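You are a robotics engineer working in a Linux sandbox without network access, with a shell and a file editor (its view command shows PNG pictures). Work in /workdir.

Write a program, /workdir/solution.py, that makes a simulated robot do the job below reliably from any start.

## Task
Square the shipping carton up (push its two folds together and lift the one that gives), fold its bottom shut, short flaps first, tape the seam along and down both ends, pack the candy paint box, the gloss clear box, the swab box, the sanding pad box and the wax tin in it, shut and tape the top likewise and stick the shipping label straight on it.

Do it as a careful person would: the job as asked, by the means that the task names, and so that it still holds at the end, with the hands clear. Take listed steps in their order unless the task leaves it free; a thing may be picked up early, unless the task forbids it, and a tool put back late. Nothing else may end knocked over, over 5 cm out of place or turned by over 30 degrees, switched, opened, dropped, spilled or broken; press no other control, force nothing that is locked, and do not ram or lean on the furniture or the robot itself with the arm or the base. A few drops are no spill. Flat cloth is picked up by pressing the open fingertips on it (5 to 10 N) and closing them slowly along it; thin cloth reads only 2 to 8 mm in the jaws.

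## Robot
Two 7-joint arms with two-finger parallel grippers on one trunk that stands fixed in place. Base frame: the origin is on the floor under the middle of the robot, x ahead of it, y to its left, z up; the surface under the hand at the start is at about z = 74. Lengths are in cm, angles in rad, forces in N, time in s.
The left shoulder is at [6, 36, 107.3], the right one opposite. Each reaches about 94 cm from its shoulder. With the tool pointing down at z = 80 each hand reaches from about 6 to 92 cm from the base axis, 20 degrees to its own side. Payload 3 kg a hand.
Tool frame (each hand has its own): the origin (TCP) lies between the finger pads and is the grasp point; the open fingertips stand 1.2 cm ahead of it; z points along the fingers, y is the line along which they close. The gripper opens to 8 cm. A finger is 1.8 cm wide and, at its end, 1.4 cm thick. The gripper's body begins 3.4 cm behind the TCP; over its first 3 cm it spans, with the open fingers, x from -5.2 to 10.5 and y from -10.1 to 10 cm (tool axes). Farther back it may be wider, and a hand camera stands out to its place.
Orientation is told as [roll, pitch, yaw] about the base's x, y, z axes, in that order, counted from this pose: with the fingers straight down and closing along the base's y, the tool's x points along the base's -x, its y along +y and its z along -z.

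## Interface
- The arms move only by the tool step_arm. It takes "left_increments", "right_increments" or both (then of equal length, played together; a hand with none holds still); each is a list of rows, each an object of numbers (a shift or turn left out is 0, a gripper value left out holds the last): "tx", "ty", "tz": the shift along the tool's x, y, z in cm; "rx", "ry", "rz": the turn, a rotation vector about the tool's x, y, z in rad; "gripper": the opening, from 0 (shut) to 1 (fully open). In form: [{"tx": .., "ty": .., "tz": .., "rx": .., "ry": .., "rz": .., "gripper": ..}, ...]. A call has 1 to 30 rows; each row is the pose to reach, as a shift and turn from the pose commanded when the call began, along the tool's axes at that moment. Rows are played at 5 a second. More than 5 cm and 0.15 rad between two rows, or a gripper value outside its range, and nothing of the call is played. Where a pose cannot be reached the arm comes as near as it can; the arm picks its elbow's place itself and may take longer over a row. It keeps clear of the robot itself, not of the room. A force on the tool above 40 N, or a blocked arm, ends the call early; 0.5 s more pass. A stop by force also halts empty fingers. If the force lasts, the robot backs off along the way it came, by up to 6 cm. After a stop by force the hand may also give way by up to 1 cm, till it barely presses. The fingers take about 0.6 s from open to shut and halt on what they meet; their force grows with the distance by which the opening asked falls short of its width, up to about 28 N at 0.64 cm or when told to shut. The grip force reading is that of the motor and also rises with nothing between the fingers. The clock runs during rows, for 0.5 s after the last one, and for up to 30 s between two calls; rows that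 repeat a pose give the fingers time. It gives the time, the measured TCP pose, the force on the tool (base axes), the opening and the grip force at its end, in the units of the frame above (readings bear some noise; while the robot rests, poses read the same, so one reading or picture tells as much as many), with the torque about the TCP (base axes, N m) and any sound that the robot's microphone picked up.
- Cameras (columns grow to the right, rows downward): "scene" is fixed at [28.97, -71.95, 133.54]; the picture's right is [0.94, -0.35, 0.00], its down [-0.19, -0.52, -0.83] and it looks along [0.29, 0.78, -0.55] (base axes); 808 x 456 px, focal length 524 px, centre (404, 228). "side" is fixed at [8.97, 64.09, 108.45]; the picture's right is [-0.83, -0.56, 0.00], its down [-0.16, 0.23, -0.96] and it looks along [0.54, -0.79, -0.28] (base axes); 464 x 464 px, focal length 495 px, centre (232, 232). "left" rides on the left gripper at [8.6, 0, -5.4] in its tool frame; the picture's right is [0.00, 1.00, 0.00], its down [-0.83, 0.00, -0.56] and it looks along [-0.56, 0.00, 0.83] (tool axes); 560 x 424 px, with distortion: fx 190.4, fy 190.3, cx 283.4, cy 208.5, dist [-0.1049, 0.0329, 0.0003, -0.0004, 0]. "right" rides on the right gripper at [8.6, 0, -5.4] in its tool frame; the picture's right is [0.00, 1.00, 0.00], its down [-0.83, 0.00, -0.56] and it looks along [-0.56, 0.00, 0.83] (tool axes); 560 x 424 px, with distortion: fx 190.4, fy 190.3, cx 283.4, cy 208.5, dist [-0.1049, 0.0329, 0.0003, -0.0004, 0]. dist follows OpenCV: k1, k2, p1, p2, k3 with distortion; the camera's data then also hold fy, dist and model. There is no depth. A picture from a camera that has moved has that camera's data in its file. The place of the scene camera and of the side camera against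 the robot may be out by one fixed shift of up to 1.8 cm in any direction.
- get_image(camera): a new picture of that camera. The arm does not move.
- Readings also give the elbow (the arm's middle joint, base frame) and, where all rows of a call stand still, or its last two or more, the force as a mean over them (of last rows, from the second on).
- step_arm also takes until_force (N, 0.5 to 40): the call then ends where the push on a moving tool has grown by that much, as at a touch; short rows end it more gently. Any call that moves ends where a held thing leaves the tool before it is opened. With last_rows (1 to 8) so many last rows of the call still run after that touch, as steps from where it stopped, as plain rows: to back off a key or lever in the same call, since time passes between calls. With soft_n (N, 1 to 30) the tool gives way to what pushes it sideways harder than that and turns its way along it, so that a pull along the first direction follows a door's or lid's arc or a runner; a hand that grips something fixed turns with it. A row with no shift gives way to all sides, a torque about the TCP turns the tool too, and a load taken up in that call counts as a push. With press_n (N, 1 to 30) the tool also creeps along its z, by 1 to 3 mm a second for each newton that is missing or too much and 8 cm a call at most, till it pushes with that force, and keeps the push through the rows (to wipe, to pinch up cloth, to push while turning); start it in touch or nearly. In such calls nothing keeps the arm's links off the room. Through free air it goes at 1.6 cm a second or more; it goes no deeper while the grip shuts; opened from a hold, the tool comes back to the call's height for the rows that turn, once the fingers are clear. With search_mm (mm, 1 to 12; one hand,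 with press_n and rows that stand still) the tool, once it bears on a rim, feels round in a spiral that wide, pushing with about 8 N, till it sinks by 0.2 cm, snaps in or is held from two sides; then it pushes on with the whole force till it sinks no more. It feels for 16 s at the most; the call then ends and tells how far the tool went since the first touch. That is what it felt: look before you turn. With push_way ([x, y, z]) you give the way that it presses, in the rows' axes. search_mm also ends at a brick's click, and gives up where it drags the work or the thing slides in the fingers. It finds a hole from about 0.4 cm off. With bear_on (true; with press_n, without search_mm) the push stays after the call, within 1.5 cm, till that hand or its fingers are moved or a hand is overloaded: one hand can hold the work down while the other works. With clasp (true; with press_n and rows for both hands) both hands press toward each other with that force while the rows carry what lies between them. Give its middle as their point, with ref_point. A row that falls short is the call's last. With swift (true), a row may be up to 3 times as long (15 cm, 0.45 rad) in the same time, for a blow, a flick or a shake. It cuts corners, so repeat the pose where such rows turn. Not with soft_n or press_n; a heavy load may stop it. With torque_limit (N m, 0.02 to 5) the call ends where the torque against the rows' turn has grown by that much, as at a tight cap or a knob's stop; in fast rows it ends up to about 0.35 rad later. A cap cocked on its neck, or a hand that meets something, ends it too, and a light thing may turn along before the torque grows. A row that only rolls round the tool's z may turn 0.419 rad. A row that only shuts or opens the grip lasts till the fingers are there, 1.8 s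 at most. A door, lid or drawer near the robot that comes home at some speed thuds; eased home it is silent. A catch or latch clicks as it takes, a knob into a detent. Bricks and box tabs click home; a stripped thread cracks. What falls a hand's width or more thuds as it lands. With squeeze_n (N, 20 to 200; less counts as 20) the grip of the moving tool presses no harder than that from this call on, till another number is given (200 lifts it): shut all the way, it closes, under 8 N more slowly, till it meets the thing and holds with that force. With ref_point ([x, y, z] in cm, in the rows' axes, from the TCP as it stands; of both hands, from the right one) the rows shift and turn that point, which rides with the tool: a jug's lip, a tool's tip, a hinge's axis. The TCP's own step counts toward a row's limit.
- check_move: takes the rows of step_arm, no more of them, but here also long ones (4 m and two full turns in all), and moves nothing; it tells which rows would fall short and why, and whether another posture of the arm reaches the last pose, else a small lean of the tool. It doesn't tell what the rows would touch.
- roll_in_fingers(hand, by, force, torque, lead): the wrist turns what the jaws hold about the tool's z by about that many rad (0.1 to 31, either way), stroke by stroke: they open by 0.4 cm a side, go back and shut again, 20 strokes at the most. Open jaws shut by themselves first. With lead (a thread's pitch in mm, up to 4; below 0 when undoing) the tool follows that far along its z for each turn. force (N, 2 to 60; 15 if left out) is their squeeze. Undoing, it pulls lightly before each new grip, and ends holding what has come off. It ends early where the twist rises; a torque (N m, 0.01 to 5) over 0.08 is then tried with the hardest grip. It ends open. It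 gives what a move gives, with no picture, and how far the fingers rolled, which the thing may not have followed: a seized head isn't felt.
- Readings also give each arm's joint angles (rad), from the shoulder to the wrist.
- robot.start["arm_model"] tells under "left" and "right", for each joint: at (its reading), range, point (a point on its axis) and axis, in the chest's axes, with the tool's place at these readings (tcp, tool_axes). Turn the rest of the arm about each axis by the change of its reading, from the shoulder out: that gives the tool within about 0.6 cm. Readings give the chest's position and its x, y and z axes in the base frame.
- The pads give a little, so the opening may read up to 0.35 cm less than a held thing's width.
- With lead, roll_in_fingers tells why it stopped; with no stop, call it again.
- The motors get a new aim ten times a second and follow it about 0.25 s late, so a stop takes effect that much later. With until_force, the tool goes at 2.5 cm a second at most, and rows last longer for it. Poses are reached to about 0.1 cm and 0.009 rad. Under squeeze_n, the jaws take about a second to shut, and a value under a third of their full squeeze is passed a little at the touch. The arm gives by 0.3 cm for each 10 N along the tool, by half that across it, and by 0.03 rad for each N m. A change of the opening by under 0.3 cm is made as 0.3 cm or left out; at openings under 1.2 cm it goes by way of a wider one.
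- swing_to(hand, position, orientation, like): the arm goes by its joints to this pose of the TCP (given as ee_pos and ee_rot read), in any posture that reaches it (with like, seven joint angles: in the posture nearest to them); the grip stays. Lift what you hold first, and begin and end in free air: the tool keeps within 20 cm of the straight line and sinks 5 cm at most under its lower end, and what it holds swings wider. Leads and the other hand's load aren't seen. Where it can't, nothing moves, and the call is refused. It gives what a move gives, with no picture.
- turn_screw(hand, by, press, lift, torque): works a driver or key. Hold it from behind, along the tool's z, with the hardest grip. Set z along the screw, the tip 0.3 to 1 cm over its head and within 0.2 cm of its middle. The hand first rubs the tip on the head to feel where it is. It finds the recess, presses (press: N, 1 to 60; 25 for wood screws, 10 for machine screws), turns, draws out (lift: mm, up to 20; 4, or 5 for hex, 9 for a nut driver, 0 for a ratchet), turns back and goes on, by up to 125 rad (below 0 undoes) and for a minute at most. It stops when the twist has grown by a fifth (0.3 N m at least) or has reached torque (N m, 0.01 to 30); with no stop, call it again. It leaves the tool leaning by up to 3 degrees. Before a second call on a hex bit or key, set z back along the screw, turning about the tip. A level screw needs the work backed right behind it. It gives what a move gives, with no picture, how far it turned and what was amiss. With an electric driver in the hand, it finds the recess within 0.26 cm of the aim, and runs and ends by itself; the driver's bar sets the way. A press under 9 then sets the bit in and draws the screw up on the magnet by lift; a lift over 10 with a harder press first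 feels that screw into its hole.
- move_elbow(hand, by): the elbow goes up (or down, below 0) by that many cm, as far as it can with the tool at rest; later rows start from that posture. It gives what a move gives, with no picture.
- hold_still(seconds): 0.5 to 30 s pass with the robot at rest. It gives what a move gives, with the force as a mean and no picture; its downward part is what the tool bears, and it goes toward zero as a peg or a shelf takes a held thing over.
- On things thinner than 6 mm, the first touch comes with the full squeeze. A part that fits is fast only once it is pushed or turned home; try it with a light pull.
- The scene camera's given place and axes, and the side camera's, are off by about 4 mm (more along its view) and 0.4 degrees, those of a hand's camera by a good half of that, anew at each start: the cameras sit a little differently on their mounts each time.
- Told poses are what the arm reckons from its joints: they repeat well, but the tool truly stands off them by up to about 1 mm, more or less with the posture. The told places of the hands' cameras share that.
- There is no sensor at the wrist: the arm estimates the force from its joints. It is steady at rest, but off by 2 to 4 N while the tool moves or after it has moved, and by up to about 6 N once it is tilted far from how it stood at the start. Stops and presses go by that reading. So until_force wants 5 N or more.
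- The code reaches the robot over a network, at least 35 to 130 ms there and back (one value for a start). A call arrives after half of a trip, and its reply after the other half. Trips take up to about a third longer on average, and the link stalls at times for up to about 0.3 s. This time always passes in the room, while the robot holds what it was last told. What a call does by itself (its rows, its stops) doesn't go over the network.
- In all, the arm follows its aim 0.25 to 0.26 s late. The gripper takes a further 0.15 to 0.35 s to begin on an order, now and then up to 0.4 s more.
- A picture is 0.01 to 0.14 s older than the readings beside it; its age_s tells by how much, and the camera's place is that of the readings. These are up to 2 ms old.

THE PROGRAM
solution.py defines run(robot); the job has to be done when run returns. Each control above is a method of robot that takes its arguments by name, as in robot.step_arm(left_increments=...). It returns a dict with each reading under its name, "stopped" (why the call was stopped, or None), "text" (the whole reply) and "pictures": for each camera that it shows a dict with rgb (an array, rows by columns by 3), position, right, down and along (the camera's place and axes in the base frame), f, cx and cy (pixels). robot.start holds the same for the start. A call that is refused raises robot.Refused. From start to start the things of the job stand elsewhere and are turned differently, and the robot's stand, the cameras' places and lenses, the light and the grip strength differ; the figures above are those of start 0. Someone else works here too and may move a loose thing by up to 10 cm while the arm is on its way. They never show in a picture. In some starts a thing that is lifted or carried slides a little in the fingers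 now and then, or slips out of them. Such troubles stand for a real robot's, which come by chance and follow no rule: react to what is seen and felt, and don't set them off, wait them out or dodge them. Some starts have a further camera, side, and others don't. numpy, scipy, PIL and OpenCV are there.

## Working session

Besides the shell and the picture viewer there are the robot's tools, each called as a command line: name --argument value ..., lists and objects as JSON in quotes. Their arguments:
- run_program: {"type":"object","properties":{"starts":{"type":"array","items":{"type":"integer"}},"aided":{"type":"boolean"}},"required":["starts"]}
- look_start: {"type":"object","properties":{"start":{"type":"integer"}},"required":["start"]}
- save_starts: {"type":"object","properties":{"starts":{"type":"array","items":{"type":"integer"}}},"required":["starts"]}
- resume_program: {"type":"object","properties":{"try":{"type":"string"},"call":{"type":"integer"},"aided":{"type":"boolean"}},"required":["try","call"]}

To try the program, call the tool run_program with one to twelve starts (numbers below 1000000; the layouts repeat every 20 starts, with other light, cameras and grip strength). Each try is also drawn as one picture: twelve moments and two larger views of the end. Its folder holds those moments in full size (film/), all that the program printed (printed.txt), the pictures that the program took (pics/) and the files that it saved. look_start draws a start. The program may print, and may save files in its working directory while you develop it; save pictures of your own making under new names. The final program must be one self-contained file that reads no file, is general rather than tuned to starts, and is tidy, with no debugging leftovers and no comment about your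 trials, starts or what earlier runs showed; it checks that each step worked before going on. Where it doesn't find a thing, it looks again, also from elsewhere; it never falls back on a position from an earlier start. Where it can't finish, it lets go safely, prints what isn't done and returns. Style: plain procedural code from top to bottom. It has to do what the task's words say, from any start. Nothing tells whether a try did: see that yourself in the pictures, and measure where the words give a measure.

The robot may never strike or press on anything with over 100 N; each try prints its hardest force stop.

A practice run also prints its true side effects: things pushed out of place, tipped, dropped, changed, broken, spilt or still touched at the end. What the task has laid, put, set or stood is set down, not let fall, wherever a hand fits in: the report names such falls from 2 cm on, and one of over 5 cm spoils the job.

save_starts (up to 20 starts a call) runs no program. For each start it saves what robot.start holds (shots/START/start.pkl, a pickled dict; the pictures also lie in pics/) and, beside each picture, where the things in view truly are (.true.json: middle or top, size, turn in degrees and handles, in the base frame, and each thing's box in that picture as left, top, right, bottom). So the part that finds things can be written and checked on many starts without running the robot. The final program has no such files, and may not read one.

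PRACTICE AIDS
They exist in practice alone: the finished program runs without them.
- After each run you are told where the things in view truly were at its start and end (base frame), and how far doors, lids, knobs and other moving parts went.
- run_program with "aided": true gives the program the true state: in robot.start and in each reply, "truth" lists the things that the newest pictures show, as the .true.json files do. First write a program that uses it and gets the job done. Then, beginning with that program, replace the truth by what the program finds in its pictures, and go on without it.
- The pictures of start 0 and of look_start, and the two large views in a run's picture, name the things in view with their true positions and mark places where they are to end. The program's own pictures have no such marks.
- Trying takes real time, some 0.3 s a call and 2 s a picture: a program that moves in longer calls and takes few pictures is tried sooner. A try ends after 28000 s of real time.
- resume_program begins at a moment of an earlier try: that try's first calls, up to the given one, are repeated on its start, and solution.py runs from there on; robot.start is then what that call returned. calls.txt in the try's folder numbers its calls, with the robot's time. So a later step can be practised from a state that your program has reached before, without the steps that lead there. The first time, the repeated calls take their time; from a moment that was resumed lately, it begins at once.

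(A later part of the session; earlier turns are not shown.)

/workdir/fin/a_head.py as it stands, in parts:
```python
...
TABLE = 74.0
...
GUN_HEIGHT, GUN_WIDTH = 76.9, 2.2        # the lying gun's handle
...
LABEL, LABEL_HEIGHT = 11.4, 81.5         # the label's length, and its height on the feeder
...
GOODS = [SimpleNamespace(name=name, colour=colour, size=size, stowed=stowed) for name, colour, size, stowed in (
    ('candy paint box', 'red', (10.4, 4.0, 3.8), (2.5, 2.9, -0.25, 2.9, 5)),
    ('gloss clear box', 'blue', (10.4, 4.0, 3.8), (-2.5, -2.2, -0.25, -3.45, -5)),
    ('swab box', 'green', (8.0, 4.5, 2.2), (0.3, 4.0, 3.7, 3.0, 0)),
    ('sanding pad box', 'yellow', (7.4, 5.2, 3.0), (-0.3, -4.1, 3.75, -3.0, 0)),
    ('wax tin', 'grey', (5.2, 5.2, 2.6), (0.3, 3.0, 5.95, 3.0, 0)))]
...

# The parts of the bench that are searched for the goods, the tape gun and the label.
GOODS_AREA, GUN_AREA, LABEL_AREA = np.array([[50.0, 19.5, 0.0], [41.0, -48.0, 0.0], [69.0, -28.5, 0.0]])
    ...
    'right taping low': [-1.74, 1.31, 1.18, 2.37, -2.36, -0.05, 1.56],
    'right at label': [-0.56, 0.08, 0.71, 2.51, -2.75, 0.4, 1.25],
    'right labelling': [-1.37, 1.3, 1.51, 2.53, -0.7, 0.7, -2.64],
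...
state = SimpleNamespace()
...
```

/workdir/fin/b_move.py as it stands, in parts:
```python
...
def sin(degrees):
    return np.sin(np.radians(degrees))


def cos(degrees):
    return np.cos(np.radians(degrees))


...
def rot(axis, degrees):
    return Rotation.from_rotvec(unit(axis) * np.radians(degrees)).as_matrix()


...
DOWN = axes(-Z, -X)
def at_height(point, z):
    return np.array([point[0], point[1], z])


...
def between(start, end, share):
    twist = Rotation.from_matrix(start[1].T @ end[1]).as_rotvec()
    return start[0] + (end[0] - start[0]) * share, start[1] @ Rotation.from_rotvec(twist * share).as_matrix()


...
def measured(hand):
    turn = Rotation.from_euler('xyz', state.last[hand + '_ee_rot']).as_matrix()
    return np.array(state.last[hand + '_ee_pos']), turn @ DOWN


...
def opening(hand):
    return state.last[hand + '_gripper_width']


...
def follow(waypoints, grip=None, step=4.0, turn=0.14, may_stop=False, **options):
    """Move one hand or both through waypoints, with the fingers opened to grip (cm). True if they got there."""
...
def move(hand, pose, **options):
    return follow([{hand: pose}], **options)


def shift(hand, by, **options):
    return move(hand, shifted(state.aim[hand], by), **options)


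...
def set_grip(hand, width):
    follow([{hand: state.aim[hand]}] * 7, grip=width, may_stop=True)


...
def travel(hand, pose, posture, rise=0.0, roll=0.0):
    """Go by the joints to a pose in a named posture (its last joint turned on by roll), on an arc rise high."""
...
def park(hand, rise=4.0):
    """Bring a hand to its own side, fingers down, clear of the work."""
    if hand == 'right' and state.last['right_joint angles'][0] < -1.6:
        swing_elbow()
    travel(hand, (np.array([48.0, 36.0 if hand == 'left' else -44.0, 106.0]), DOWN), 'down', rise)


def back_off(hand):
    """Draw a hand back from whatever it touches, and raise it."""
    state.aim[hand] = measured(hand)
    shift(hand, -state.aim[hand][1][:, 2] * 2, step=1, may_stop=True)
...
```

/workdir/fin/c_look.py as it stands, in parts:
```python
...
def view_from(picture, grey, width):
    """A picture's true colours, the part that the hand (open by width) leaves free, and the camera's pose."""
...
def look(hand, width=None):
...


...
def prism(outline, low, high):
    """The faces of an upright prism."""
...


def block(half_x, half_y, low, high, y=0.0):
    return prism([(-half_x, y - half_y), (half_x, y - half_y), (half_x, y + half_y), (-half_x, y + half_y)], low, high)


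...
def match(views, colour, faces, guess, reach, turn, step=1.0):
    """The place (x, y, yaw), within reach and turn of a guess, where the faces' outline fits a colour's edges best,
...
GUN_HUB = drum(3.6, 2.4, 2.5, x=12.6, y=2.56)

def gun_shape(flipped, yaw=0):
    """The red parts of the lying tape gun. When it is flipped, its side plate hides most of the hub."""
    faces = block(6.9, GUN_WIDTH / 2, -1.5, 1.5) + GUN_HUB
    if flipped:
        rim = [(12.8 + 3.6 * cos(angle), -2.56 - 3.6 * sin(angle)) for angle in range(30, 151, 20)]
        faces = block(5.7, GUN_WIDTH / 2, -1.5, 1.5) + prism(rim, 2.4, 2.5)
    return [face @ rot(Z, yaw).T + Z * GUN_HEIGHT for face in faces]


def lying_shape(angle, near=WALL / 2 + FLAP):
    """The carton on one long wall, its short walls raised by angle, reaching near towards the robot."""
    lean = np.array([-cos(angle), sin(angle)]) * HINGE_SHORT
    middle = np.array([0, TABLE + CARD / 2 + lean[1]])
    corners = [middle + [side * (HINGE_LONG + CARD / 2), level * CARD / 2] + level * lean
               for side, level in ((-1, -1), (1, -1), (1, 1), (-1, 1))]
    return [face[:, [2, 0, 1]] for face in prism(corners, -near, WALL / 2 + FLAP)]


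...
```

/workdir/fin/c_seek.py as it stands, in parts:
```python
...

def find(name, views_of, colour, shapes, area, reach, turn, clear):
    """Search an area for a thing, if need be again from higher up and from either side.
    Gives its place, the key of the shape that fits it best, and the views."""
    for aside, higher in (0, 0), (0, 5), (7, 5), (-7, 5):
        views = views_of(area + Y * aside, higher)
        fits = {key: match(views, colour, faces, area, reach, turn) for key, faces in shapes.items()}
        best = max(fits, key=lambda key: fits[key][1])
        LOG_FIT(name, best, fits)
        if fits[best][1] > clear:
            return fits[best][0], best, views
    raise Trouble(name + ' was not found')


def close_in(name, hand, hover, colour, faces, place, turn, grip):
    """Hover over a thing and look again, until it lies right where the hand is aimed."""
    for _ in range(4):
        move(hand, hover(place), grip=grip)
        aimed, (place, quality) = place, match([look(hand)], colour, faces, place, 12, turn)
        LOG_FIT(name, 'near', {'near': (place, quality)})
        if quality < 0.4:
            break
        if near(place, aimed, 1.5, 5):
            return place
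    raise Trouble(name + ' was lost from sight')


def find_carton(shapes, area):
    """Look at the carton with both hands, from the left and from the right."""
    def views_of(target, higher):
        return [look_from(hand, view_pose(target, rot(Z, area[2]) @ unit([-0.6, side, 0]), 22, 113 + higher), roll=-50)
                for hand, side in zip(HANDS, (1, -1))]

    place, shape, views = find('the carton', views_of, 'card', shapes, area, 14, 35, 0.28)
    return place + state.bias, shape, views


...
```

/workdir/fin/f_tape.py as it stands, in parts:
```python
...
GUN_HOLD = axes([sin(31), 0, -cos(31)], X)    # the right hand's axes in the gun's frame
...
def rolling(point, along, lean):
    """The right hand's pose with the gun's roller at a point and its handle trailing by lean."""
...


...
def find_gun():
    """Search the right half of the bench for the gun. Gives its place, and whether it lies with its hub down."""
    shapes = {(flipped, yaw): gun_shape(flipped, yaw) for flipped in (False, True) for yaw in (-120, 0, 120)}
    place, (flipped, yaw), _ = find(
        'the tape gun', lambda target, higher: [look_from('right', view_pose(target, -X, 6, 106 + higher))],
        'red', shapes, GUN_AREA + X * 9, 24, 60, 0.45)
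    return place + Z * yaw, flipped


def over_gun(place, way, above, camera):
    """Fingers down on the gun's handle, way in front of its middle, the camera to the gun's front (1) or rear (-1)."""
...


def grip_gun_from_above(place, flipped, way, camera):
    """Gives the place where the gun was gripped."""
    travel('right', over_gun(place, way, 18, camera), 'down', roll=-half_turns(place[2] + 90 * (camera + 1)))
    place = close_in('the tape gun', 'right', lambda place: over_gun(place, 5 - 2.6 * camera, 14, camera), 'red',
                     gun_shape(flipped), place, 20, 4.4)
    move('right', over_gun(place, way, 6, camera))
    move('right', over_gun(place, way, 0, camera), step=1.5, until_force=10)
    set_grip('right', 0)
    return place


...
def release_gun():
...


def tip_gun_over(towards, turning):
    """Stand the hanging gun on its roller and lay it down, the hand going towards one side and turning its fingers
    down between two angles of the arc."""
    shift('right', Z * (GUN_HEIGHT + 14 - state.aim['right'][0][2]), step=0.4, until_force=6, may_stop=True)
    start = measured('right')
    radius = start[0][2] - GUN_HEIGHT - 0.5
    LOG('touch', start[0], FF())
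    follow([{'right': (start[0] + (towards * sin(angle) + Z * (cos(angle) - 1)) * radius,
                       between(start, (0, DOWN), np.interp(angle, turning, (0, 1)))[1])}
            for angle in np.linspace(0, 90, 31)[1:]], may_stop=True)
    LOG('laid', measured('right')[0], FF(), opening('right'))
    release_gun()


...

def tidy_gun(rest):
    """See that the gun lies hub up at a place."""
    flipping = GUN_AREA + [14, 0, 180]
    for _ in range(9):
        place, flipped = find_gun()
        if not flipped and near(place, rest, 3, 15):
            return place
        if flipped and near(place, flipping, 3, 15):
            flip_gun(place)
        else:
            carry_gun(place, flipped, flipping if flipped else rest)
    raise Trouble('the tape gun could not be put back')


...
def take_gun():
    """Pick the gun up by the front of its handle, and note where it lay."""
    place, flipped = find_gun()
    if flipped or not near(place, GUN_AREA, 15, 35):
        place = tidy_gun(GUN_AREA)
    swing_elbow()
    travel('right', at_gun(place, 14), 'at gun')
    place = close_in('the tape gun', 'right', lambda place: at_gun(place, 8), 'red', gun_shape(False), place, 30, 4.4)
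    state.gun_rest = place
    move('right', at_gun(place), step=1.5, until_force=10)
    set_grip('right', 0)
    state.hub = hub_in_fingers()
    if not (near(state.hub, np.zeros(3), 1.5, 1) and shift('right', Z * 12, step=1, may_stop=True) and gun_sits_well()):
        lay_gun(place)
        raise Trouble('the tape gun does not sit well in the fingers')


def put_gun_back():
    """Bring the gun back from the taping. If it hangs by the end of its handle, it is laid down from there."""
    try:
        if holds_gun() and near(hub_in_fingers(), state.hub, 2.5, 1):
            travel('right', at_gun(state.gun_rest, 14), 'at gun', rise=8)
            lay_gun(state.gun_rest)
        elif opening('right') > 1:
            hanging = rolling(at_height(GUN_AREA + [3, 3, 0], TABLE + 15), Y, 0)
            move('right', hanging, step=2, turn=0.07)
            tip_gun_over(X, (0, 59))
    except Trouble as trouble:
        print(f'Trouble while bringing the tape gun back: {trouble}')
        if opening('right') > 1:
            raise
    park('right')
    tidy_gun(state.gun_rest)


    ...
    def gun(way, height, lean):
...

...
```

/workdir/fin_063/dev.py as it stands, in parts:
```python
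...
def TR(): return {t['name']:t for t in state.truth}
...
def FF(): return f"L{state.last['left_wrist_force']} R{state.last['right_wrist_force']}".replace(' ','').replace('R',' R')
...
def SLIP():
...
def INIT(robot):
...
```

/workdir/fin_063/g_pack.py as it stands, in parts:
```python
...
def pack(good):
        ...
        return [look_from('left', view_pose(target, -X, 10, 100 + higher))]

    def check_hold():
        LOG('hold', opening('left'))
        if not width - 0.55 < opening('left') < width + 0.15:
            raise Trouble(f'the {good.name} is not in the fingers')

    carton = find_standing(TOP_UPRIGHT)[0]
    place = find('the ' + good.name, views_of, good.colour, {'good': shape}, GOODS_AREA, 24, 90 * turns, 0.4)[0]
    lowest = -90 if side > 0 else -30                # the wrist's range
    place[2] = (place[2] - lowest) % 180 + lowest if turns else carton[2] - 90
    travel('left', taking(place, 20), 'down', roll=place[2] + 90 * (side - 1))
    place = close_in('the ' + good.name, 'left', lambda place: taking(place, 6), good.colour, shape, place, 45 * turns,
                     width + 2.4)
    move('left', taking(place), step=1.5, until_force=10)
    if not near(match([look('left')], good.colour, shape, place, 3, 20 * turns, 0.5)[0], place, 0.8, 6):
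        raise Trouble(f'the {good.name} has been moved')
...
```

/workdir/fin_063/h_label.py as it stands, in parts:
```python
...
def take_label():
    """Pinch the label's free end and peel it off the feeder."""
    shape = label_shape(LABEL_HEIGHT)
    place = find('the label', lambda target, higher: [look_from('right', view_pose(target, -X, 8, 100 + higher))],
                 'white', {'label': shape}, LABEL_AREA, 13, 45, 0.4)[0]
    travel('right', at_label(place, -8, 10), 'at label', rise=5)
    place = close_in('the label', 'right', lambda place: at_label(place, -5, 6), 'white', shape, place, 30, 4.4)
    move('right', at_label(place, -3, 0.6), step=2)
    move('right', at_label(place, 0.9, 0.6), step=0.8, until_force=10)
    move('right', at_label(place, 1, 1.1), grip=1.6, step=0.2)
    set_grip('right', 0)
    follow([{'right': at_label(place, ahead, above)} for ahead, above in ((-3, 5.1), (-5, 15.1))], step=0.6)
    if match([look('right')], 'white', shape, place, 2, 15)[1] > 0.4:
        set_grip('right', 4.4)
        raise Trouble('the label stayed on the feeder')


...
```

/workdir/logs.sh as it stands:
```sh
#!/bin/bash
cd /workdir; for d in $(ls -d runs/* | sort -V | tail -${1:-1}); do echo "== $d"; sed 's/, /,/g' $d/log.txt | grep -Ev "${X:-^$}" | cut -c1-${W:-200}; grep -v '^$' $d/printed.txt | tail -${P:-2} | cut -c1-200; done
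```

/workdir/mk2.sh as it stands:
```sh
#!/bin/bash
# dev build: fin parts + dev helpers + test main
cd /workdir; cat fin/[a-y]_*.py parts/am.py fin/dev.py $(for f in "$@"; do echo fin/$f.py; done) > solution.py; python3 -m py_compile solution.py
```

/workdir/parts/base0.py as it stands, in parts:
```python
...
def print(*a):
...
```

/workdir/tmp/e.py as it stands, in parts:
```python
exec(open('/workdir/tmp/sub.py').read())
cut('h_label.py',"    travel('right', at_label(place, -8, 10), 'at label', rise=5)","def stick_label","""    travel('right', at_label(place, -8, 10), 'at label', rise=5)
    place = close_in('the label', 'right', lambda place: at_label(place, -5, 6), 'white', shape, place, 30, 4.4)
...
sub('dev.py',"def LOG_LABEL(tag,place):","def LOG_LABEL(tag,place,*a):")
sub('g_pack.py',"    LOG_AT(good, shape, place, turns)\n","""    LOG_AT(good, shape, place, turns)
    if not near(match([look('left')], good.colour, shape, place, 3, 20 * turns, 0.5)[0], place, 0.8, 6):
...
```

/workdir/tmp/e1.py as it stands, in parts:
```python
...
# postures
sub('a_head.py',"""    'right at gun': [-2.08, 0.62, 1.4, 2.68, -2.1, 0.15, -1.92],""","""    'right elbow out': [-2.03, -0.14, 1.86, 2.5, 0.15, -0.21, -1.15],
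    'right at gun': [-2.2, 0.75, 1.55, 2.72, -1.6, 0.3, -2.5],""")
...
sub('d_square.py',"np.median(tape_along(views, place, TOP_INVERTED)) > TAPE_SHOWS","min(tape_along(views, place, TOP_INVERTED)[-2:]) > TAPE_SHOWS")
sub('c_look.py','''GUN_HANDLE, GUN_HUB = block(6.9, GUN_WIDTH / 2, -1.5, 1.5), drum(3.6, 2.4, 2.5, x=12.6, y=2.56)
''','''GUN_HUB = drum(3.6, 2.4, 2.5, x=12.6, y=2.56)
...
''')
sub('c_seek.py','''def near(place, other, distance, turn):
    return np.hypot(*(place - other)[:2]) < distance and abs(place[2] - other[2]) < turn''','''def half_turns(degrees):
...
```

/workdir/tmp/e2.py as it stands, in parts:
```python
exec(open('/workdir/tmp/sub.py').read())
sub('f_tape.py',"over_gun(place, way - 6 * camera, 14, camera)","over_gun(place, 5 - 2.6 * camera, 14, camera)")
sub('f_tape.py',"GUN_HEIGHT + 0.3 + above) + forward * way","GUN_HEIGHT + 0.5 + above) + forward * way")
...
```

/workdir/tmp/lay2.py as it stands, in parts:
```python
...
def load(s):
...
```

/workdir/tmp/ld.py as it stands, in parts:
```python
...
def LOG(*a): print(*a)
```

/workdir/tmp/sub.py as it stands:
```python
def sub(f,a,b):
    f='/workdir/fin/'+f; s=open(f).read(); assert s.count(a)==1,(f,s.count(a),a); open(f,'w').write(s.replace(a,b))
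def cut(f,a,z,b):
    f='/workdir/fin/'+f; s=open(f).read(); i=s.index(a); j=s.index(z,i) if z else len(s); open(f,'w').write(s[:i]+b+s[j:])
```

View /workdir/tmp/o.png

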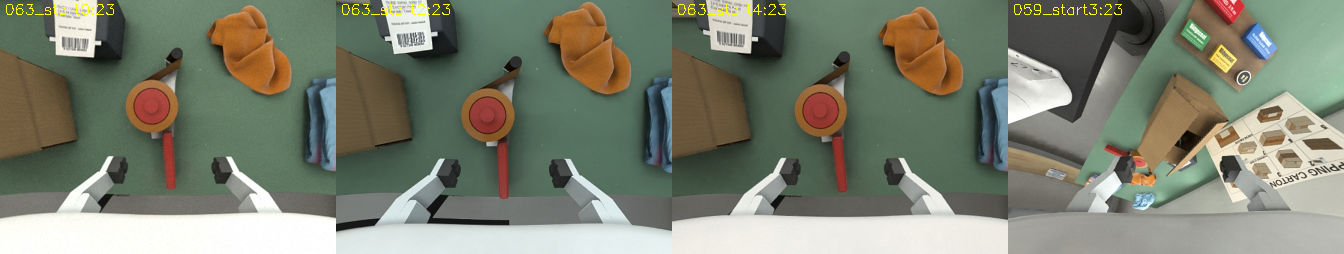

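```bash
cd /workdir && cat > tmp/e3.py <<'E'
exec(open('/workdir/tmp/sub.py').read())
sub('a_head.py',"""# The parts of the bench""","""# A free lane in which the tape gun can be tipped over after it has slipped.
GUN_LANE = np.array([49.0, -57.0, 45.0])

# The parts of the bench""")
sub('a_head.py',"""    'right at label'""","""    'right gun hanging': [-2.4, 1.5, 1.84, 2.6, -0.8, 1.0, -0.76],
    'right at label'""")
cut('f_tape.py','def tip_gun_over(','def tidy_gun','''def over_lane(way, tilt):
    """The pose from which the gun hangs over the lane, with the fingers tilted along it."""
    lane = rot(Z, GUN_LANE[2])
    return at_height(GUN_LANE, GUN_HEIGHT + 30) + lane @ X * way, lane @ rot(Y, -tilt) @ DOWN


def tip_gun_over(direction, turning):
    """Stand the hanging gun on its roller and lay it down. The hand goes up (1) or down (-1) the lane on an arc,
    and turns its fingers down between two angles of it."""
    shift('right', -Z * 16, step=0.5, until_force=6, may_stop=True)
    start, towards = measured('right'), rot(Z, GUN_LANE[2]) @ X * direction
    radius = start[0][2] - GUN_HEIGHT - 0.5
    LOG('touch', start[0], FF())
    follow([{'right': (start[0] + (towards * sin(angle) + Z * (cos(angle) - 1)) * radius,
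                       between(start, over_lane(0, 0), np.interp(angle, turning, (0, 1)))[1])}
            for angle in np.linspace(0, 90, 31)[1:]], may_stop=True)
    LOG('laid', measured('right')[0], FF(), opening('right'))
    release_gun()


def flip_gun(place):
    """Lift the gun that lies hub down by the end of its handle, so that it hangs, and lay it down the other way."""
    grip_gun_from_above(place, True, -3.6, 1)
    for pose in over_lane(2, -20), over_lane(10, 55):
        move('right', pose, step=1.5, turn=0.06, squeeze_n=20)
        LOG('flip', SLIP(), TR().get('red tape gun', {}).get('tilt'), opening('right'))
    tip_gun_over(-1, (40, 80))


''')
sub('f_tape.py',"flipping = GUN_AREA + [14, 0, 180]","flipping = GUN_LANE + rot(Z, GUN_LANE[2]) @ X * 9 + Z * 180")
sub('f_tape.py',"""            hanging = rolling(at_height(GUN_AREA + [3, 3, 0], TABLE + 15), Y, 0)
            move('right', hanging, step=2, turn=0.07)
            tip_gun_over(X, (0, 59))""","""            travel('right', over_lane(-10, 45), 'gun hanging', rise=6)
            tip_gun_over(1, (0, 45))""")
sub('c_seek.py',"def find(name, views_of, colour, shapes, area, reach, turn, clear):","def find(name, views_of, colour, shapes, area, reach, turn, clear, step=1.0):")
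sub('c_seek.py',"match(views, colour, faces, area, reach, turn) for","match(views, colour, faces, area, reach, turn, step) for")
sub('f_tape.py',"GUN_AREA + X * 9, 24, 60, 0.45)","GUN_AREA + [9, -3, 0], 26, 60, 0.45, step=1.5)")
sub('c_look.py',"faces = block(6.9, GUN_WIDTH / 2, -1.5, 1.5) + GUN_HUB","faces = block(6.5, GUN_WIDTH / 2, -1.5, 1.5, x=0.6) + GUN_HUB")
sub('c_look.py','''def block(half_x, half_y, low, high, y=0.0):
    return prism([(-half_x, y - half_y), (half_x, y - half_y), (half_x, y + half_y), (-half_x, y + half_y)], low, high)''','''def block(half_x, half_y, low, high, x=0.0, y=0.0):
    return prism([(x + u * half_x, y + v * half_y) for u, v in ((-1, -1), (1, -1), (1, 1), (-1, 1))], low, high)''')
E
python3 tmp/e3.py; cat > tmp/k23.py <<'E'
exec(open('/workdir/tmp/ld.py').read())
import time
def LOG_MATCH(*a): pass
shapes = {(flipped, yaw): gun_shape(flipped, yaw) for flipped in (False, True) for yaw in (-120, 0, 120)}
for r,n in ((1,23),(1,24),(0,23),(4,23),(1,55),(1,56),(1,57),(1,58)):
    d=pickle.load(open(glob.glob(f'runs/063_start{r}/v{n:03d}*')[0],'rb')); v=view_from(d['pic'],d['grey'],d['width']); t=time.time()
    fits={k:match([v],'red',f,GUN_AREA+[9,-3,0],26,60,1.5) for k,f in shapes.items()}; b=max(fits,key=lambda k:fits[k][1])
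    print(n,b,fits[b][0]+Z*b[1],[round(float(q),2) for _,q in fits.values()],round(time.time()-t,1),[t['handles'] for t in d['truth'] if 'gun' in t['name']])
E
python3 tmp/k23.py; awk '$2>=670 && $2<=712' runs/063_start1/calls.txt | tr '\n' ';' | sed 's/ s / /g'
```

```text
23 (False, 0) [ 41.61 -45.89  -0.98] [0.5, 0.77, 0.5, 0.58, 0.39, 0.58] 4.6 [[[41.1, -45.9, 76.9]]]
24 (False, 0) [ 41.56 -45.94  -0.82] [0.53, 0.88, 0.54, 0.8, 0.56, 0.8] 3.1 [[[41.1, -45.9, 76.9]]]
23 (False, 0) [ 40.58 -47.81   4.41] [0.49, 0.77, 0.5, 0.61, 0.47, 0.69] 3.1 [[[40.3, -47.9, 76.9]]]
23 (False, 0) [ 39.92 -47.44   5.88] [0.5, 0.77, 0.5, 0.3, 0.46, 0.65] 3.2 [[[39.8, -47.5, 76.9]]]
55 (True, 120) [ 63.59 -65.3  150.92] [0.15, 0.14, 0.22, 0.18, 0.39, 0.57] 3.1 [[[63.6, -65.4, 76.9]]]
56 (True, 120) [ 63.59 -65.34 150.92] [0.14, 0.14, 0.14, 0.18, 0.31, 0.52] 3.4 [[[63.6, -65.4, 76.9]]]
57 (True, 120) [ 63.59 -65.25 151.08] [0.11, 0.15, 0.19, 0.15, 0.27, 0.51] 3.7 [[[63.6, -65.4, 76.9]]]
58 (True, 120) [ 63.55 -65.34 151.41] [0.19, 0.19, 0.22, 0.23, 0.36, 0.55] 3.1 [[[63.6, -65.4, 76.9]]]
355 671.0 swing_to;356 672.2 swing_to;357 673.5 swing_to;358 673.5 get_image;359 675.8 step_arm;360 675.9 get_image;361 680.1 step_arm;362 682.5 step_arm;363 682.6 get_image;364 685.6 step_arm;365 685.7 get_image;366 688.5 swing_to;367 690.4 swing_to;368 692.4 swing_to;369 694.4 swing_to;370 695.9 swing_to;371 697.4 swing_to;372 697.5 get_image;373 697.9 get_image;374 699.0 step_arm;375 699.7 step_arm;376 701.2 swing_to;377 702.8 swing_to;378 705.9 step_arm;379 707.6 swing_to;380 709.6 swing_to;381 710.8 swing_to;382 711.8 step_arm;
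```

```bash
cd /workdir && cat > tmp/e4.py <<'E'
exec(open('/workdir/tmp/sub.py').read())
cut('c_look.py','def gun_shape(','def lying_shape','''def gun_shape(flipped, yaw=0):
    """The red handle and hub of the lying tape gun."""
    faces = block(6.5, GUN_WIDTH / 2, -1.5, 1.5, x=0.6) + GUN_HUB
    return [face * [1, -1 if flipped else 1, 1] @ rot(Z, yaw).T + Z * GUN_HEIGHT for face in faces]


''')
E
python3 tmp/e4.py; python3 tmp/k23.py
```

```text
23 (False, 0) [ 41.61 -45.89  -0.98] [0.5, 0.77, 0.5, 0.49, 0.54, 0.5] 4.9 [[[41.1, -45.9, 76.9]]]
24 (False, 0) [ 41.56 -45.94  -0.82] [0.53, 0.88, 0.54, 0.53, 0.77, 0.54] 3.3 [[[41.1, -45.9, 76.9]]]
23 (False, 0) [ 40.58 -47.81   4.41] [0.49, 0.77, 0.5, 0.5, 0.55, 0.49] 3.8 [[[40.3, -47.9, 76.9]]]
23 (False, 0) [ 39.92 -47.44   5.88] [0.5, 0.77, 0.5, 0.43, 0.55, 0.49] 4.3 [[[39.8, -47.5, 76.9]]]
55 (True, 120) [ 63.36 -65.16 150.53] [0.15, 0.14, 0.22, 0.11, 0.18, 0.39] 4.6 [[[63.6, -65.4, 76.9]]]
56 (True, 120) [ 63.41 -65.2  150.53] [0.14, 0.14, 0.14, 0.13, 0.18, 0.37] 4.7 [[[63.6, -65.4, 76.9]]]
57 (True, 120) [ 63.41 -65.11 150.53] [0.11, 0.15, 0.19, 0.11, 0.16, 0.37] 6.0 [[[63.6, -65.4, 76.9]]]
58 (True, 120) [ 63.45 -65.25 150.53] [0.19, 0.19, 0.22, 0.11, 0.2, 0.35] 4.6 [[[63.6, -65.4, 76.9]]]
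```

```bash
cd /workdir && cat > tmp/e5.py <<'E'
exec(open('/workdir/tmp/sub.py').read())
sub('f_tape.py',"26, 60, 0.45, step=1.5)","26, 60, 0.3, step=1.5)")
sub('c_seek.py',"        if quality < 0.4:\n            break","        if quality < 0.3:\n            break")
E
python3 tmp/e5.py; cat > fin/t2.py <<'E'
def GUN(tag):
    look('right'); g=TR().get('red tape gun'); LOG('gun',tag,state.last['time_s'],g and (g['centre'],g['yaw'],g['tilt']),state.heard); state.heard=''
def main(robot):
    global gun_shape
    INIT(robot); state.hub=np.zeros(3); state.gun_rest=np.array([41.6,-45.9,0])
    back_off('left'); park('left'); shift('right', Z * 12, step=1, may_stop=True)
    put_gun_back(); GUN('back')
    orig=gun_shape; gun_shape=lambda flipped,yaw=0: orig(False,yaw)
    flipping = GUN_LANE + rot(Z, GUN_LANE[2]) @ X * 9 + Z * 180
    flip_gun(tidy_gun(flipping)); GUN('flipped')
    gun_shape=orig
    tidy_gun(state.gun_rest); GUN('end')
E
./mk2.sh t2
```

```text
(no output)
```

resume_program --try "063_start1" --call 373 --aided true

```text
start 1: the program ran to its end; ended at 940 s after 100 calls; force stops 0; side effects: none; picture: runs/064_start1/film.png
truly, at the start (base frame, cm): shipping carton middle [43.8, -8.6, 74.2], turned -90.0 degrees; candy paint box middle [42.9, 25.0, 76.7], turned -1.0 degrees; shipping carton inside top [39.4, -8.6, 82.8], turned -90.0 degrees; gloss clear box middle [58.9, 24.6, 76.7], turned -1.0 degrees; swab box middle [41.1, 15.0, 75.9], turned -1.0 degrees; sanding pad box middle [52.4, 14.7, 76.3], turned -1.0 degrees; wax tin middle [62.8, 14.5, 76.1], turned -91.0 degrees; shipping label middle [71.4, -27.0, 81.5], turned -104.0 degrees; goods board middle [51.7, 19.2, 74.4], turned -91.0 degrees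; shipping carton back top flap middle [53.2, -25.6, 75.2], turned to 0.0 degrees (shut 90.0, open 0.0); shipping carton back wall middle [43.8, -25.6, 75.2], turned to 178.0 degrees (shut 90.0, open 0.0); label feeder middle [74.0, -27.7, 77.7], turned -104.0 degrees; shipping carton front top flap middle [53.2, -8.6, 74.2], turned to 0.0 degrees (shut 90.0, open 0.0); shipping carton left top flap middle [52.8, -5.1, 74.9], turned to 0.0 degrees (shut 90.0, open 0.0); red tape gun middle [50.5, -44.4, 76.9], turned -1.0 degrees; shipping carton left wall middle [43.8, -5.1, 74.9], turned to 2.0 degrees (shut 90.0, open 0.0)
truly, at the end (base frame, cm): shipping carton middle [43.0, -11.4, 87.6], turned -80.0 degrees; candy paint box middle [42.9, 25.0, 76.7], turned -1.0 degrees; shipping carton inside top [51.5, -9.9, 92.1], turned -80.0 degrees; gloss clear box middle [58.9, 24.6, 76.7], turned -1.0 degrees; swab box middle [41.1, 15.0, 75.9], turned -1.0 degrees; sanding pad box middle [52.4, 14.7, 76.3], turned -1.0 degrees; wax tin middle [62.8, 14.5, 76.1], turned -91.0 degrees; shipping label middle [71.4, -27.0, 81.5], turned -104.0 degrees; red tape gun middle [47.9, -58.2, 76.7], turned -55.0 degrees; shipping carton right wall middle [53.7, -21.9, 87.6], turned to 89.4 degrees (shut 90.0, open 0.0); polishing cloth middle [68.8, -67.4, 75.7], its own corners [[69.6, -68.3, 74.1], [74.1, -58.9, 74.1], [71.4, -60.2, 77.4], [61.4, -80.6, 74.1]], 26% lying open; shipping carton right top flap middle [53.7, -21.9, 78.7], turned to -0.0 degrees (shut 90.0, open 0.0); shipping carton right bottom flap middle [52.9, -17.7, 92.3], turned to 90.0 degrees (shut 90.0, open 0.0); goods board middle [51.7, 19.2, 74.4], turned -91.0 degrees; shipping carton left wall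 middle [49.4, 2.1, 87.6], turned to 89.4 degrees (shut 90.0, open 0.0); label feeder middle [74.0, -27.7, 77.7], turned -104.0 degrees
truly, parts that move: shipping carton back top flap turns from 90 (shut) to 0 (open) degrees: 0 at the start, -0.2 to 3 on the way, 1.8 at the end; shipping carton back wall turns from 90 (shut) to 0 (open) degrees: 178 at the start, 45.1 to 178 on the way, 90.6 at the end; shipping carton front top flap turns from 90 (shut) to 0 (open) degrees: 0 at the start, -0.5 to 0.7 on the way, 0.1 at the end; shipping carton left top flap turns from 90 (shut) to 0 (open) degrees: 0 at the start, 0 to 0 on the way, 0 at the end; shipping carton left wall turns from 90 (shut) to 0 (open) degrees: 2 at the start, 2 to 134.9 on the way, 89.4 at the end; shipping carton left bottom flap turns from 90 (shut) to 0 (open) degrees: 0 at the start, 0 to 141 on the way, 90 at the end; shipping carton front bottom flap turns from 90 (shut) to 0 (open) degrees: 0 at the start, 0 to 90.3 on the way, 90.2 at the end; shipping carton back bottom flap turns from 90 (shut) to 0 (open) degrees: 0 at the start, 0 to 90.3 on the way, 90.3 at the end
```

```bash
cd /workdir; W=220 ./logs.sh 1 | head -60
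```

```text
== runs/064_start1
 v1 the tape gun (False,0) [42.2,-52.4,16.5] q .41 .73 .41 .41 .40 .46 err [-0.0,-0.0,0.5]
 v2 the tape gun near [42.0,-52.5,16.2] q .86 err [-0.2,-0.1,0.2]
!! stopped in row 13 (right hand): the force on the tool changed by as much as was asked; the commanded pose now lies on the row's line,as far along as the tool got []
 v3 the tape gun (False,0) [41.8,-46.1,0.2] q .40 .72 .40 .40 .46 .40 err [-0.0,-0.1,0.2]
gun back 761.4 ([51.1,-44.3,76.9],0.0,0) 
 v5 the tape gun (False,0) [41.8,-46.1,0.2] q .40 .72 .37 .40 .72 .37 err [-0.0,-0.1,0.2]
 v6 the tape gun near [41.7,-46.1,0.4] q .87 err [-0.1,-0.1,0.4]
 v7 the tape gun (False,-120) [50.2,-48.5,20.9] q .71 .48 .42 .71 .48 .42 err [-0.3,-0.4,-60.1]
 v8 the tape gun near [50.3,-48.7,-99.0] q .85 err [-0.2,-0.6,0.0]
 v9 the tape gun (False,-120) [55.3,-50.5,-15.0] q .68 .51 .43 .68 .51 .43 err [-0.5,-0.3,-60.0]
 v10 the tape gun near [55.4,-50.6,-134.9] q .84 err [-0.4,-0.4,0.1]
flip [1.8,0.1,-10.2] 68 2.21
flip [7.5,0.1,-4.5] 106 2.21
!! stopped in row 13 (right hand): the force on the tool changed by as much as was asked; the commanded pose now lies on the row's line,as far along as the tool got []
touch [56.06,-49.98,101.45] L[-0.9,-3.1,0.4] R[0.2,-3.3,-4.2]
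laid [39.07,-67.13,77.38] L[-0.5,-1.6,-0.3] R[1.2,-1.5,-1.4] 2.21
gun flipped 873.4 ([49.3,-59.0,76.7],45.0,176) 
 v12 the tape gun (True,0) [41.6,-63.9,44.4] q .16 .17 .12 .12 .27 .16 err [0.1,0.4,-0.6]
 v13 the tape gun (True,0) [41.6,-63.9,44.6] q .14 .13 .11 .11 .26 .15 err [0.1,0.4,-0.4]
 v14 the tape gun (True,-120) [40.2,-65.2,-14.5] q .14 .15 .12 .28 .25 .14 err [-1.3,-0.9,-59.5]
 v15 the tape gun (True,0) [41.5,-64.1,44.9] q .11 .19 .13 .16 .31 .15 err [0.0,0.2,-0.1]
 v16 the tape gun near [41.5,-64.3,44.8] q .49 err [0.0,0.0,-0.2]
!! stopped in row 13 (right hand): the force on the tool changed by as much as was asked; the commanded pose now lies on the row's line,as far along as the tool got []
 v17 the tape gun (True,-120) [43.9,-49.8,64.5] q .20 .22 .20 .41 .41 .16 err [-0.1,-0.3,-60.5]
 v18 the tape gun near [44.1,-49.8,-55.4] q .29 err [0.1,-0.3,-0.4]
EXC close_in:raise Trouble(name + ' was lost from sight') < grip_gun_from_above:place = close_in('the tape gun','right',lambda p < carry_gun:place = grip_gun_from_above(place,flipped,way,c < tidy_gun:carry_gun(place,flip
    940.2 left [48.0,36.01,106.01] [0.02,-0.37,-0.02,2.49,-0.01,1.02,0.0] w5.96 right [45.17,-51.75,91.33] [-0.08,-0.09,-0.3,2.65,-0.05,0.58,-2.52] w4.4 L[0.5,-0.1,0.7] R[1.7,-1.3,0.6] 
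    carry_gun(place,flipped,flipping if flipped else rest)
    ~~~~~~~~~^^^^^^^^^^^^^^^^^^^^^^^^^^^^^^^^^^^^^^^^^^^^^^^
  File "solution.py",line 941,in carry_gun
    place = grip_gun_from_above(place,flipped,way,camera)
  File "solution.py",line 929,in grip_gun_from_above
    place = close_in('the tape gun','right',lambda place: over_gun(place,5 - 2.6 * camera,14,camera),'red',
                     gun_shape(flipped),place,20,4.4)
  File "solution.py",line 530,in close_in
    raise Trouble(name + ' was lost from sight')
<run_path>.Trouble: the tape gun was lost from sight
## end 940.2
```

View /workdir/runs/064_start1/film.png

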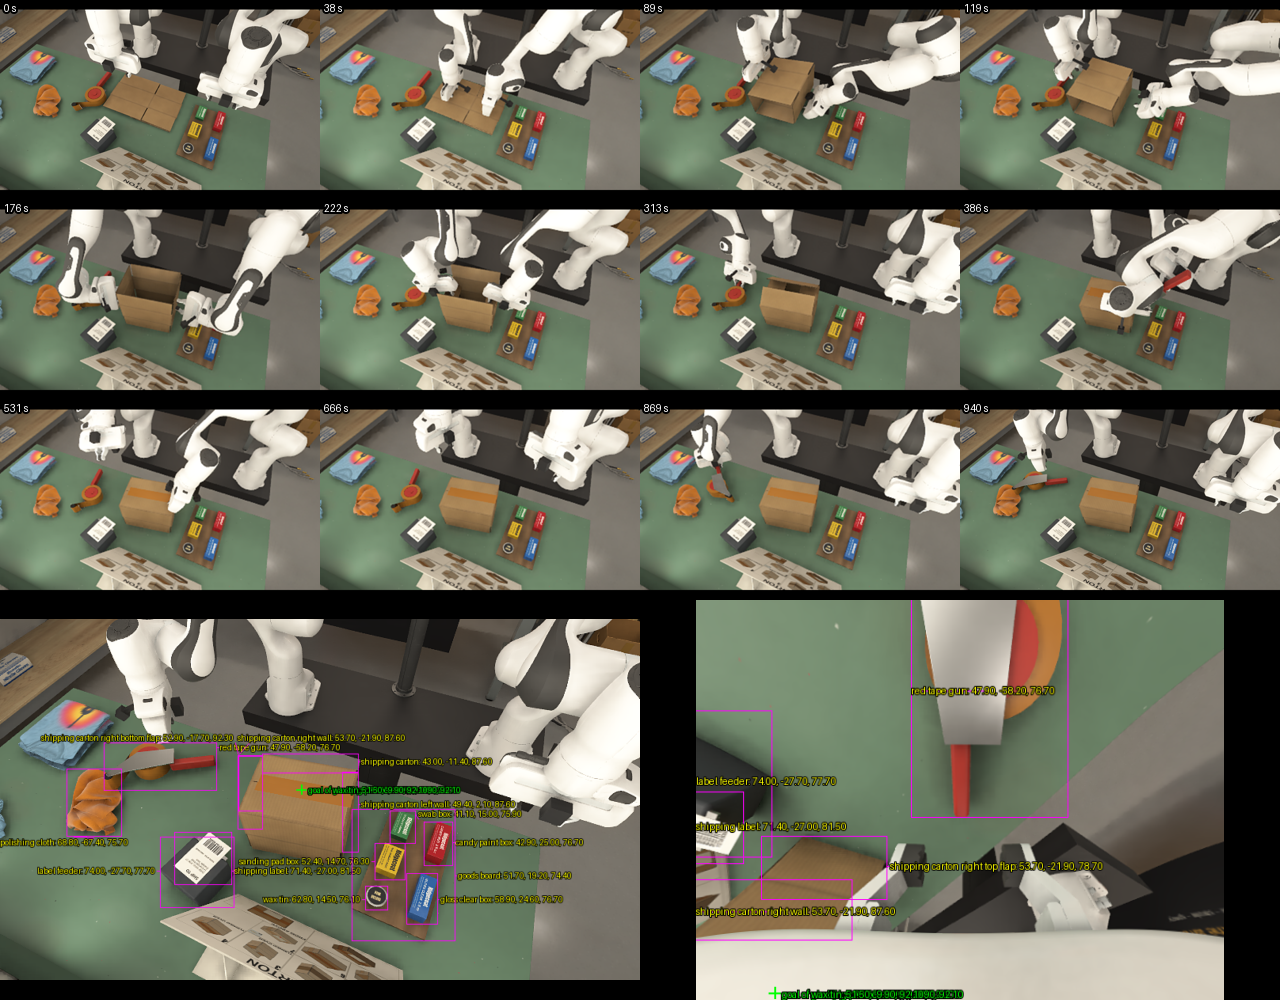

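```bash
cd /workdir && sed -n '370,384p' runs/064_start1/calls.txt | tr '\n' ';'; ls runs/064_start1/pics | head -5; cat > tmp/k24.py <<'E'
exec(open('/workdir/tmp/ld.py').read())
import time
def LOG_MATCH(*a): pass
PLATE=prism([(5.3,1.4),(5.3,-4.2),(16,-4.2),(23.9,2.9),(23.3,3.7)],2.7,2.9)
def shape(flipped,yaw):
    return ('grey',[f@rot(Z,yaw).T+Z*GUN_HEIGHT for f in PLATE]) if flipped else ('red',gun_shape(False,yaw))
shapes = {(flipped, yaw): shape(flipped, yaw) for flipped in (False, True) for yaw in (-120, 0, 120)}
for r,n in (('063_start1',23),('063_start1',55),('063_start1',58),*[('064_start1',k) for k in (1,7,12,13,14,15,16,17,18)]):
    d=pickle.load(open(glob.glob(f'runs/{r}/v{n:03d}*')[0],'rb')); v=view_from(d['pic'],d['grey'],d['width']); t=time.time()
    fits={k:match([v],*f,GUN_AREA+[9,-3,0],26,60,1.5) for k,f in shapes.items()}; b=max(fits,key=lambda k:fits[k][1])
    print(n,b,fits[b][0]+Z*b[1],[round(float(q),2) for _,q in fits.values()],round(time.time()-t,1),[(t['handles'],t['yaw']) for t in d['truth'] if 'gun' in t['name']])
E
python3 tmp/k24.py; python3 - <<'E'
import glob,cv2,numpy as np
fs=sorted(glob.glob('/workdir/runs/064_start1/pics/*.png'))[:3]; print(fs)
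cv2.imwrite('/workdir/tmp/o.png',np.hstack([cv2.resize(cv2.imread(f),(420,318)) for f in fs]))
E
```

```text
370 705.7 s swing_to;371 707.9 s swing_to;372 708.0 s get_image;373 708.4 s get_image;374 708.5 s get_image;375 708.6 s get_image;376 709.6 s step_arm;377 710.4 s step_arm;378 712.0 s swing_to;379 713.6 s swing_to;380 716.6 s step_arm;381 718.4 s swing_to;382 720.2 s swing_to;383 721.9 s swing_to;384 723.6 s swing_to;419_right.json
419_right.png
420_left.json
420_left.png
421_right.json
23 (False, 0) [ 41.61 -45.89  -0.98] [0.5, 0.77, 0.5, 0.42, 0.25, 0.26] 3.7 [([[41.1, -45.9, 76.9]], -1.0)]
55 (True, 120) [ 63.5 -65.3 150.9] [0.15, 0.14, 0.22, 0.23, 0.31, 0.74] 3.2 [([[63.6, -65.4, 76.9]], 151.0)]
58 (True, 120) [ 63.45 -65.53 150.34] [0.19, 0.19, 0.22, 0.31, 0.32, 0.63] 3.5 [([[63.6, -65.4, 76.9]], 151.0)]
1 (False, 0) [ 42.17 -52.41  16.49] [0.41, 0.73, 0.41, 0.12, 0.17, 0.14] 3.4 [([[42.2, -52.4, 76.9]], 16.0)]
7 (False, -120) [ 50.19 -48.47 -99.1 ] [0.71, 0.48, 0.42, 0.16, 0.16, 0.13] 3.1 [([[50.5, -48.1, 76.9]], -99.0)]
12 (True, 0) [ 41.05 -63.84  43.95] [0.16, 0.17, 0.12, 0.29, 0.64, 0.2] 3.3 [([[41.5, -64.3, 76.1]], 45.0)]
13 (True, 0) [ 41.05 -63.8   43.95] [0.14, 0.13, 0.11, 0.27, 0.59, 0.2] 3.4 [([[41.5, -64.3, 76.1]], 45.0)]
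14 (True, 0) [ 41.19 -63.75  44.4 ] [0.14, 0.15, 0.12, 0.26, 0.58, 0.22] 3.6 [([[41.5, -64.3, 76.1]], 45.0)]
15 (True, 0) [ 40.91 -64.03  43.95] [0.11, 0.19, 0.13, 0.33, 0.58, 0.18] 3.5 [([[41.5, -64.3, 76.1]], 45.0)]
16 (True, 0) [ 41.05 -64.27  44.29] [0.17, 0.31, 0.17, 0.62, 0.63, 0.2] 3.4 [([[41.5, -64.3, 76.1]], 45.0)]
17 (True, 0) [ 44.09 -49.45 -55.78] [0.2, 0.22, 0.2, 0.58, 0.58, 0.29] 3.3 [([[44.0, -49.5, 76.1]], -55.0)]
18 (True, 0) [ 44.23 -49.78 -55.11] [0.15, 0.25, 0.35, 0.66, 0.66, 0.3] 3.0 [([[44.0, -49.5, 76.1]], -55.0)]
['/workdir/runs/064_start1/pics/419_right.png', '/workdir/runs/064_start1/pics/420_left.png', '/workdir/runs/064_start1/pics/421_right.png']
```

View /workdir/tmp/o.png

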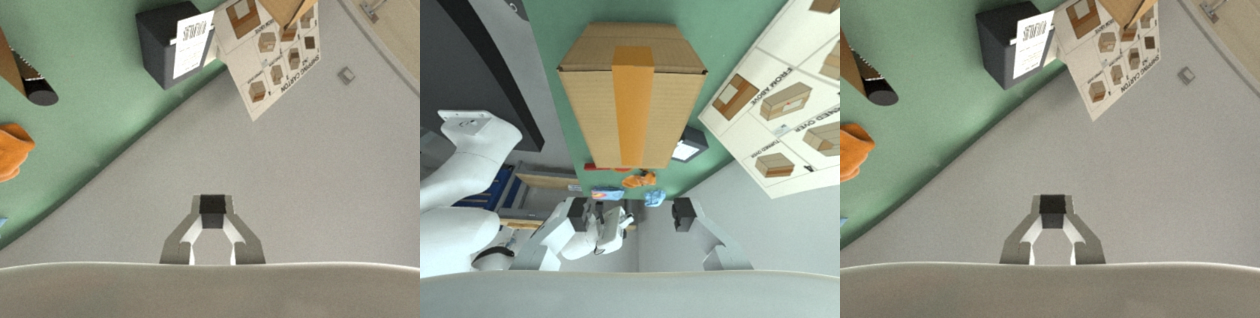

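```bash
cd /workdir && cat > tmp/e6.py <<'E'
exec(open('/workdir/tmp/sub.py').read())
cut('c_look.py','def gun_shape(','def lying_shape','''def gun_looks(flipped, yaw=0):
    """The colour and shape by which the lying tape gun is known: its handle and hub or, flipped, its side plate."""
    colour, faces = 'red', block(6.5, GUN_WIDTH / 2, -1.5, 1.5, x=0.6) + GUN_HUB
    if flipped:
        colour, faces = 'grey', prism([(5.3, 1.4), (5.3, -4.2), (16, -4.2), (23.9, 2.9), (23.3, 3.7)], 2.7, 2.9)
    return colour, [face @ rot(Z, yaw).T + Z * GUN_HEIGHT for face in faces]


''')
sub('c_seek.py',"def find(name, views_of, colour, shapes, area,","def find(name, views_of, looks, area,")
sub('c_seek.py',"Gives its place, the key of the shape that fits it best, and the views.","Gives its place, the key of the looks (colour and shape) that fit it best, and the views.")
sub('c_seek.py',"turn, step) for key, faces in shapes.items()}","turn, step) for key, (colour, faces) in looks.items()}")
sub('c_seek.py',"    place, shape, views = find('the carton', views_of, 'card', shapes, area, 14, 35, 0.28)","    looks = {key: ('card', faces) for key, faces in shapes.items()}\n    place, shape, views = find('the carton', views_of, looks, area, 14, 35, 0.28)")
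sub('c_seek.py',"        if quality < 0.3:\n            break","        if quality < 0.4:\n            break")
sub('g_pack.py',"views_of, good.colour, {'good': shape}, GOODS","views_of, {'good': (good.colour, shape)}, GOODS")
sub('h_label.py',"'white', {'label': shape}, LABEL","{'label': ('white', shape)}, LABEL")
sub('f_tape.py',"shapes = {(flipped, yaw): gun_shape(flipped, yaw)","looks = {(flipped, yaw): gun_looks(flipped, yaw)")
sub('f_tape.py',"'red', shapes, GUN_AREA + [9, -3, 0], 26, 60, 0.3,","looks, GUN_AREA + [9, -3, 0], 26, 60, 0.45,")
sub('f_tape.py',""" 14, camera), 'red',
                     gun_shape(flipped), place""",""" 14, camera),
                     *gun_looks(flipped), place""")
sub('f_tape.py',"'red', gun_shape(False), place","*gun_looks(False), place")
sub('f_tape.py',"move('right', over_gun(place, way, 0, camera), step=1.5, until_force=10)","move('right', over_gun(place, way, -0.7 * (way < 0), camera), step=1.5, until_force=10)")
E
python3 tmp/e6.py; cat > fin/t2.py <<'E'
def GUN(tag):
    look('right'); g=TR().get('red tape gun'); LOG('gun',tag,state.last['time_s'],g and (g['centre'],g['yaw'],g['tilt']),state.heard); state.heard=''
def main(robot):
    INIT(robot); state.gun_rest=np.array([41.6,-45.9,0])
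    back_off('right'); park('right')
    take_gun(); GUN('taken')
    along=rot(Z,10)@Y
    travel('right', rolling(np.array([54,-28,90.]),along,42), 'taping high', rise=7)
    move('right', rolling(np.array([52,-45,77.]),along,10))
    shift('right',-Z*4,step=.5,until_force=6,may_stop=True)
    set_grip('right',2.6); shift('right',-state.aim['right'][1]@GUN_HOLD.T@X*8.5,step=1); set_grip('right',0)
    shift('right',Z*12); LOG('slid',SLIP())
    move('right', rolling(np.array([54,-33,98.]),along,42)); GUN('slid')
    put_gun_back(); GUN('back')
E
./mk2.sh t2; tail -3 runs/064_start1/calls.txt
```

```text
471 939.2 s swing_to
472 940.2 s step_arm
473 940.3 s get_image
```

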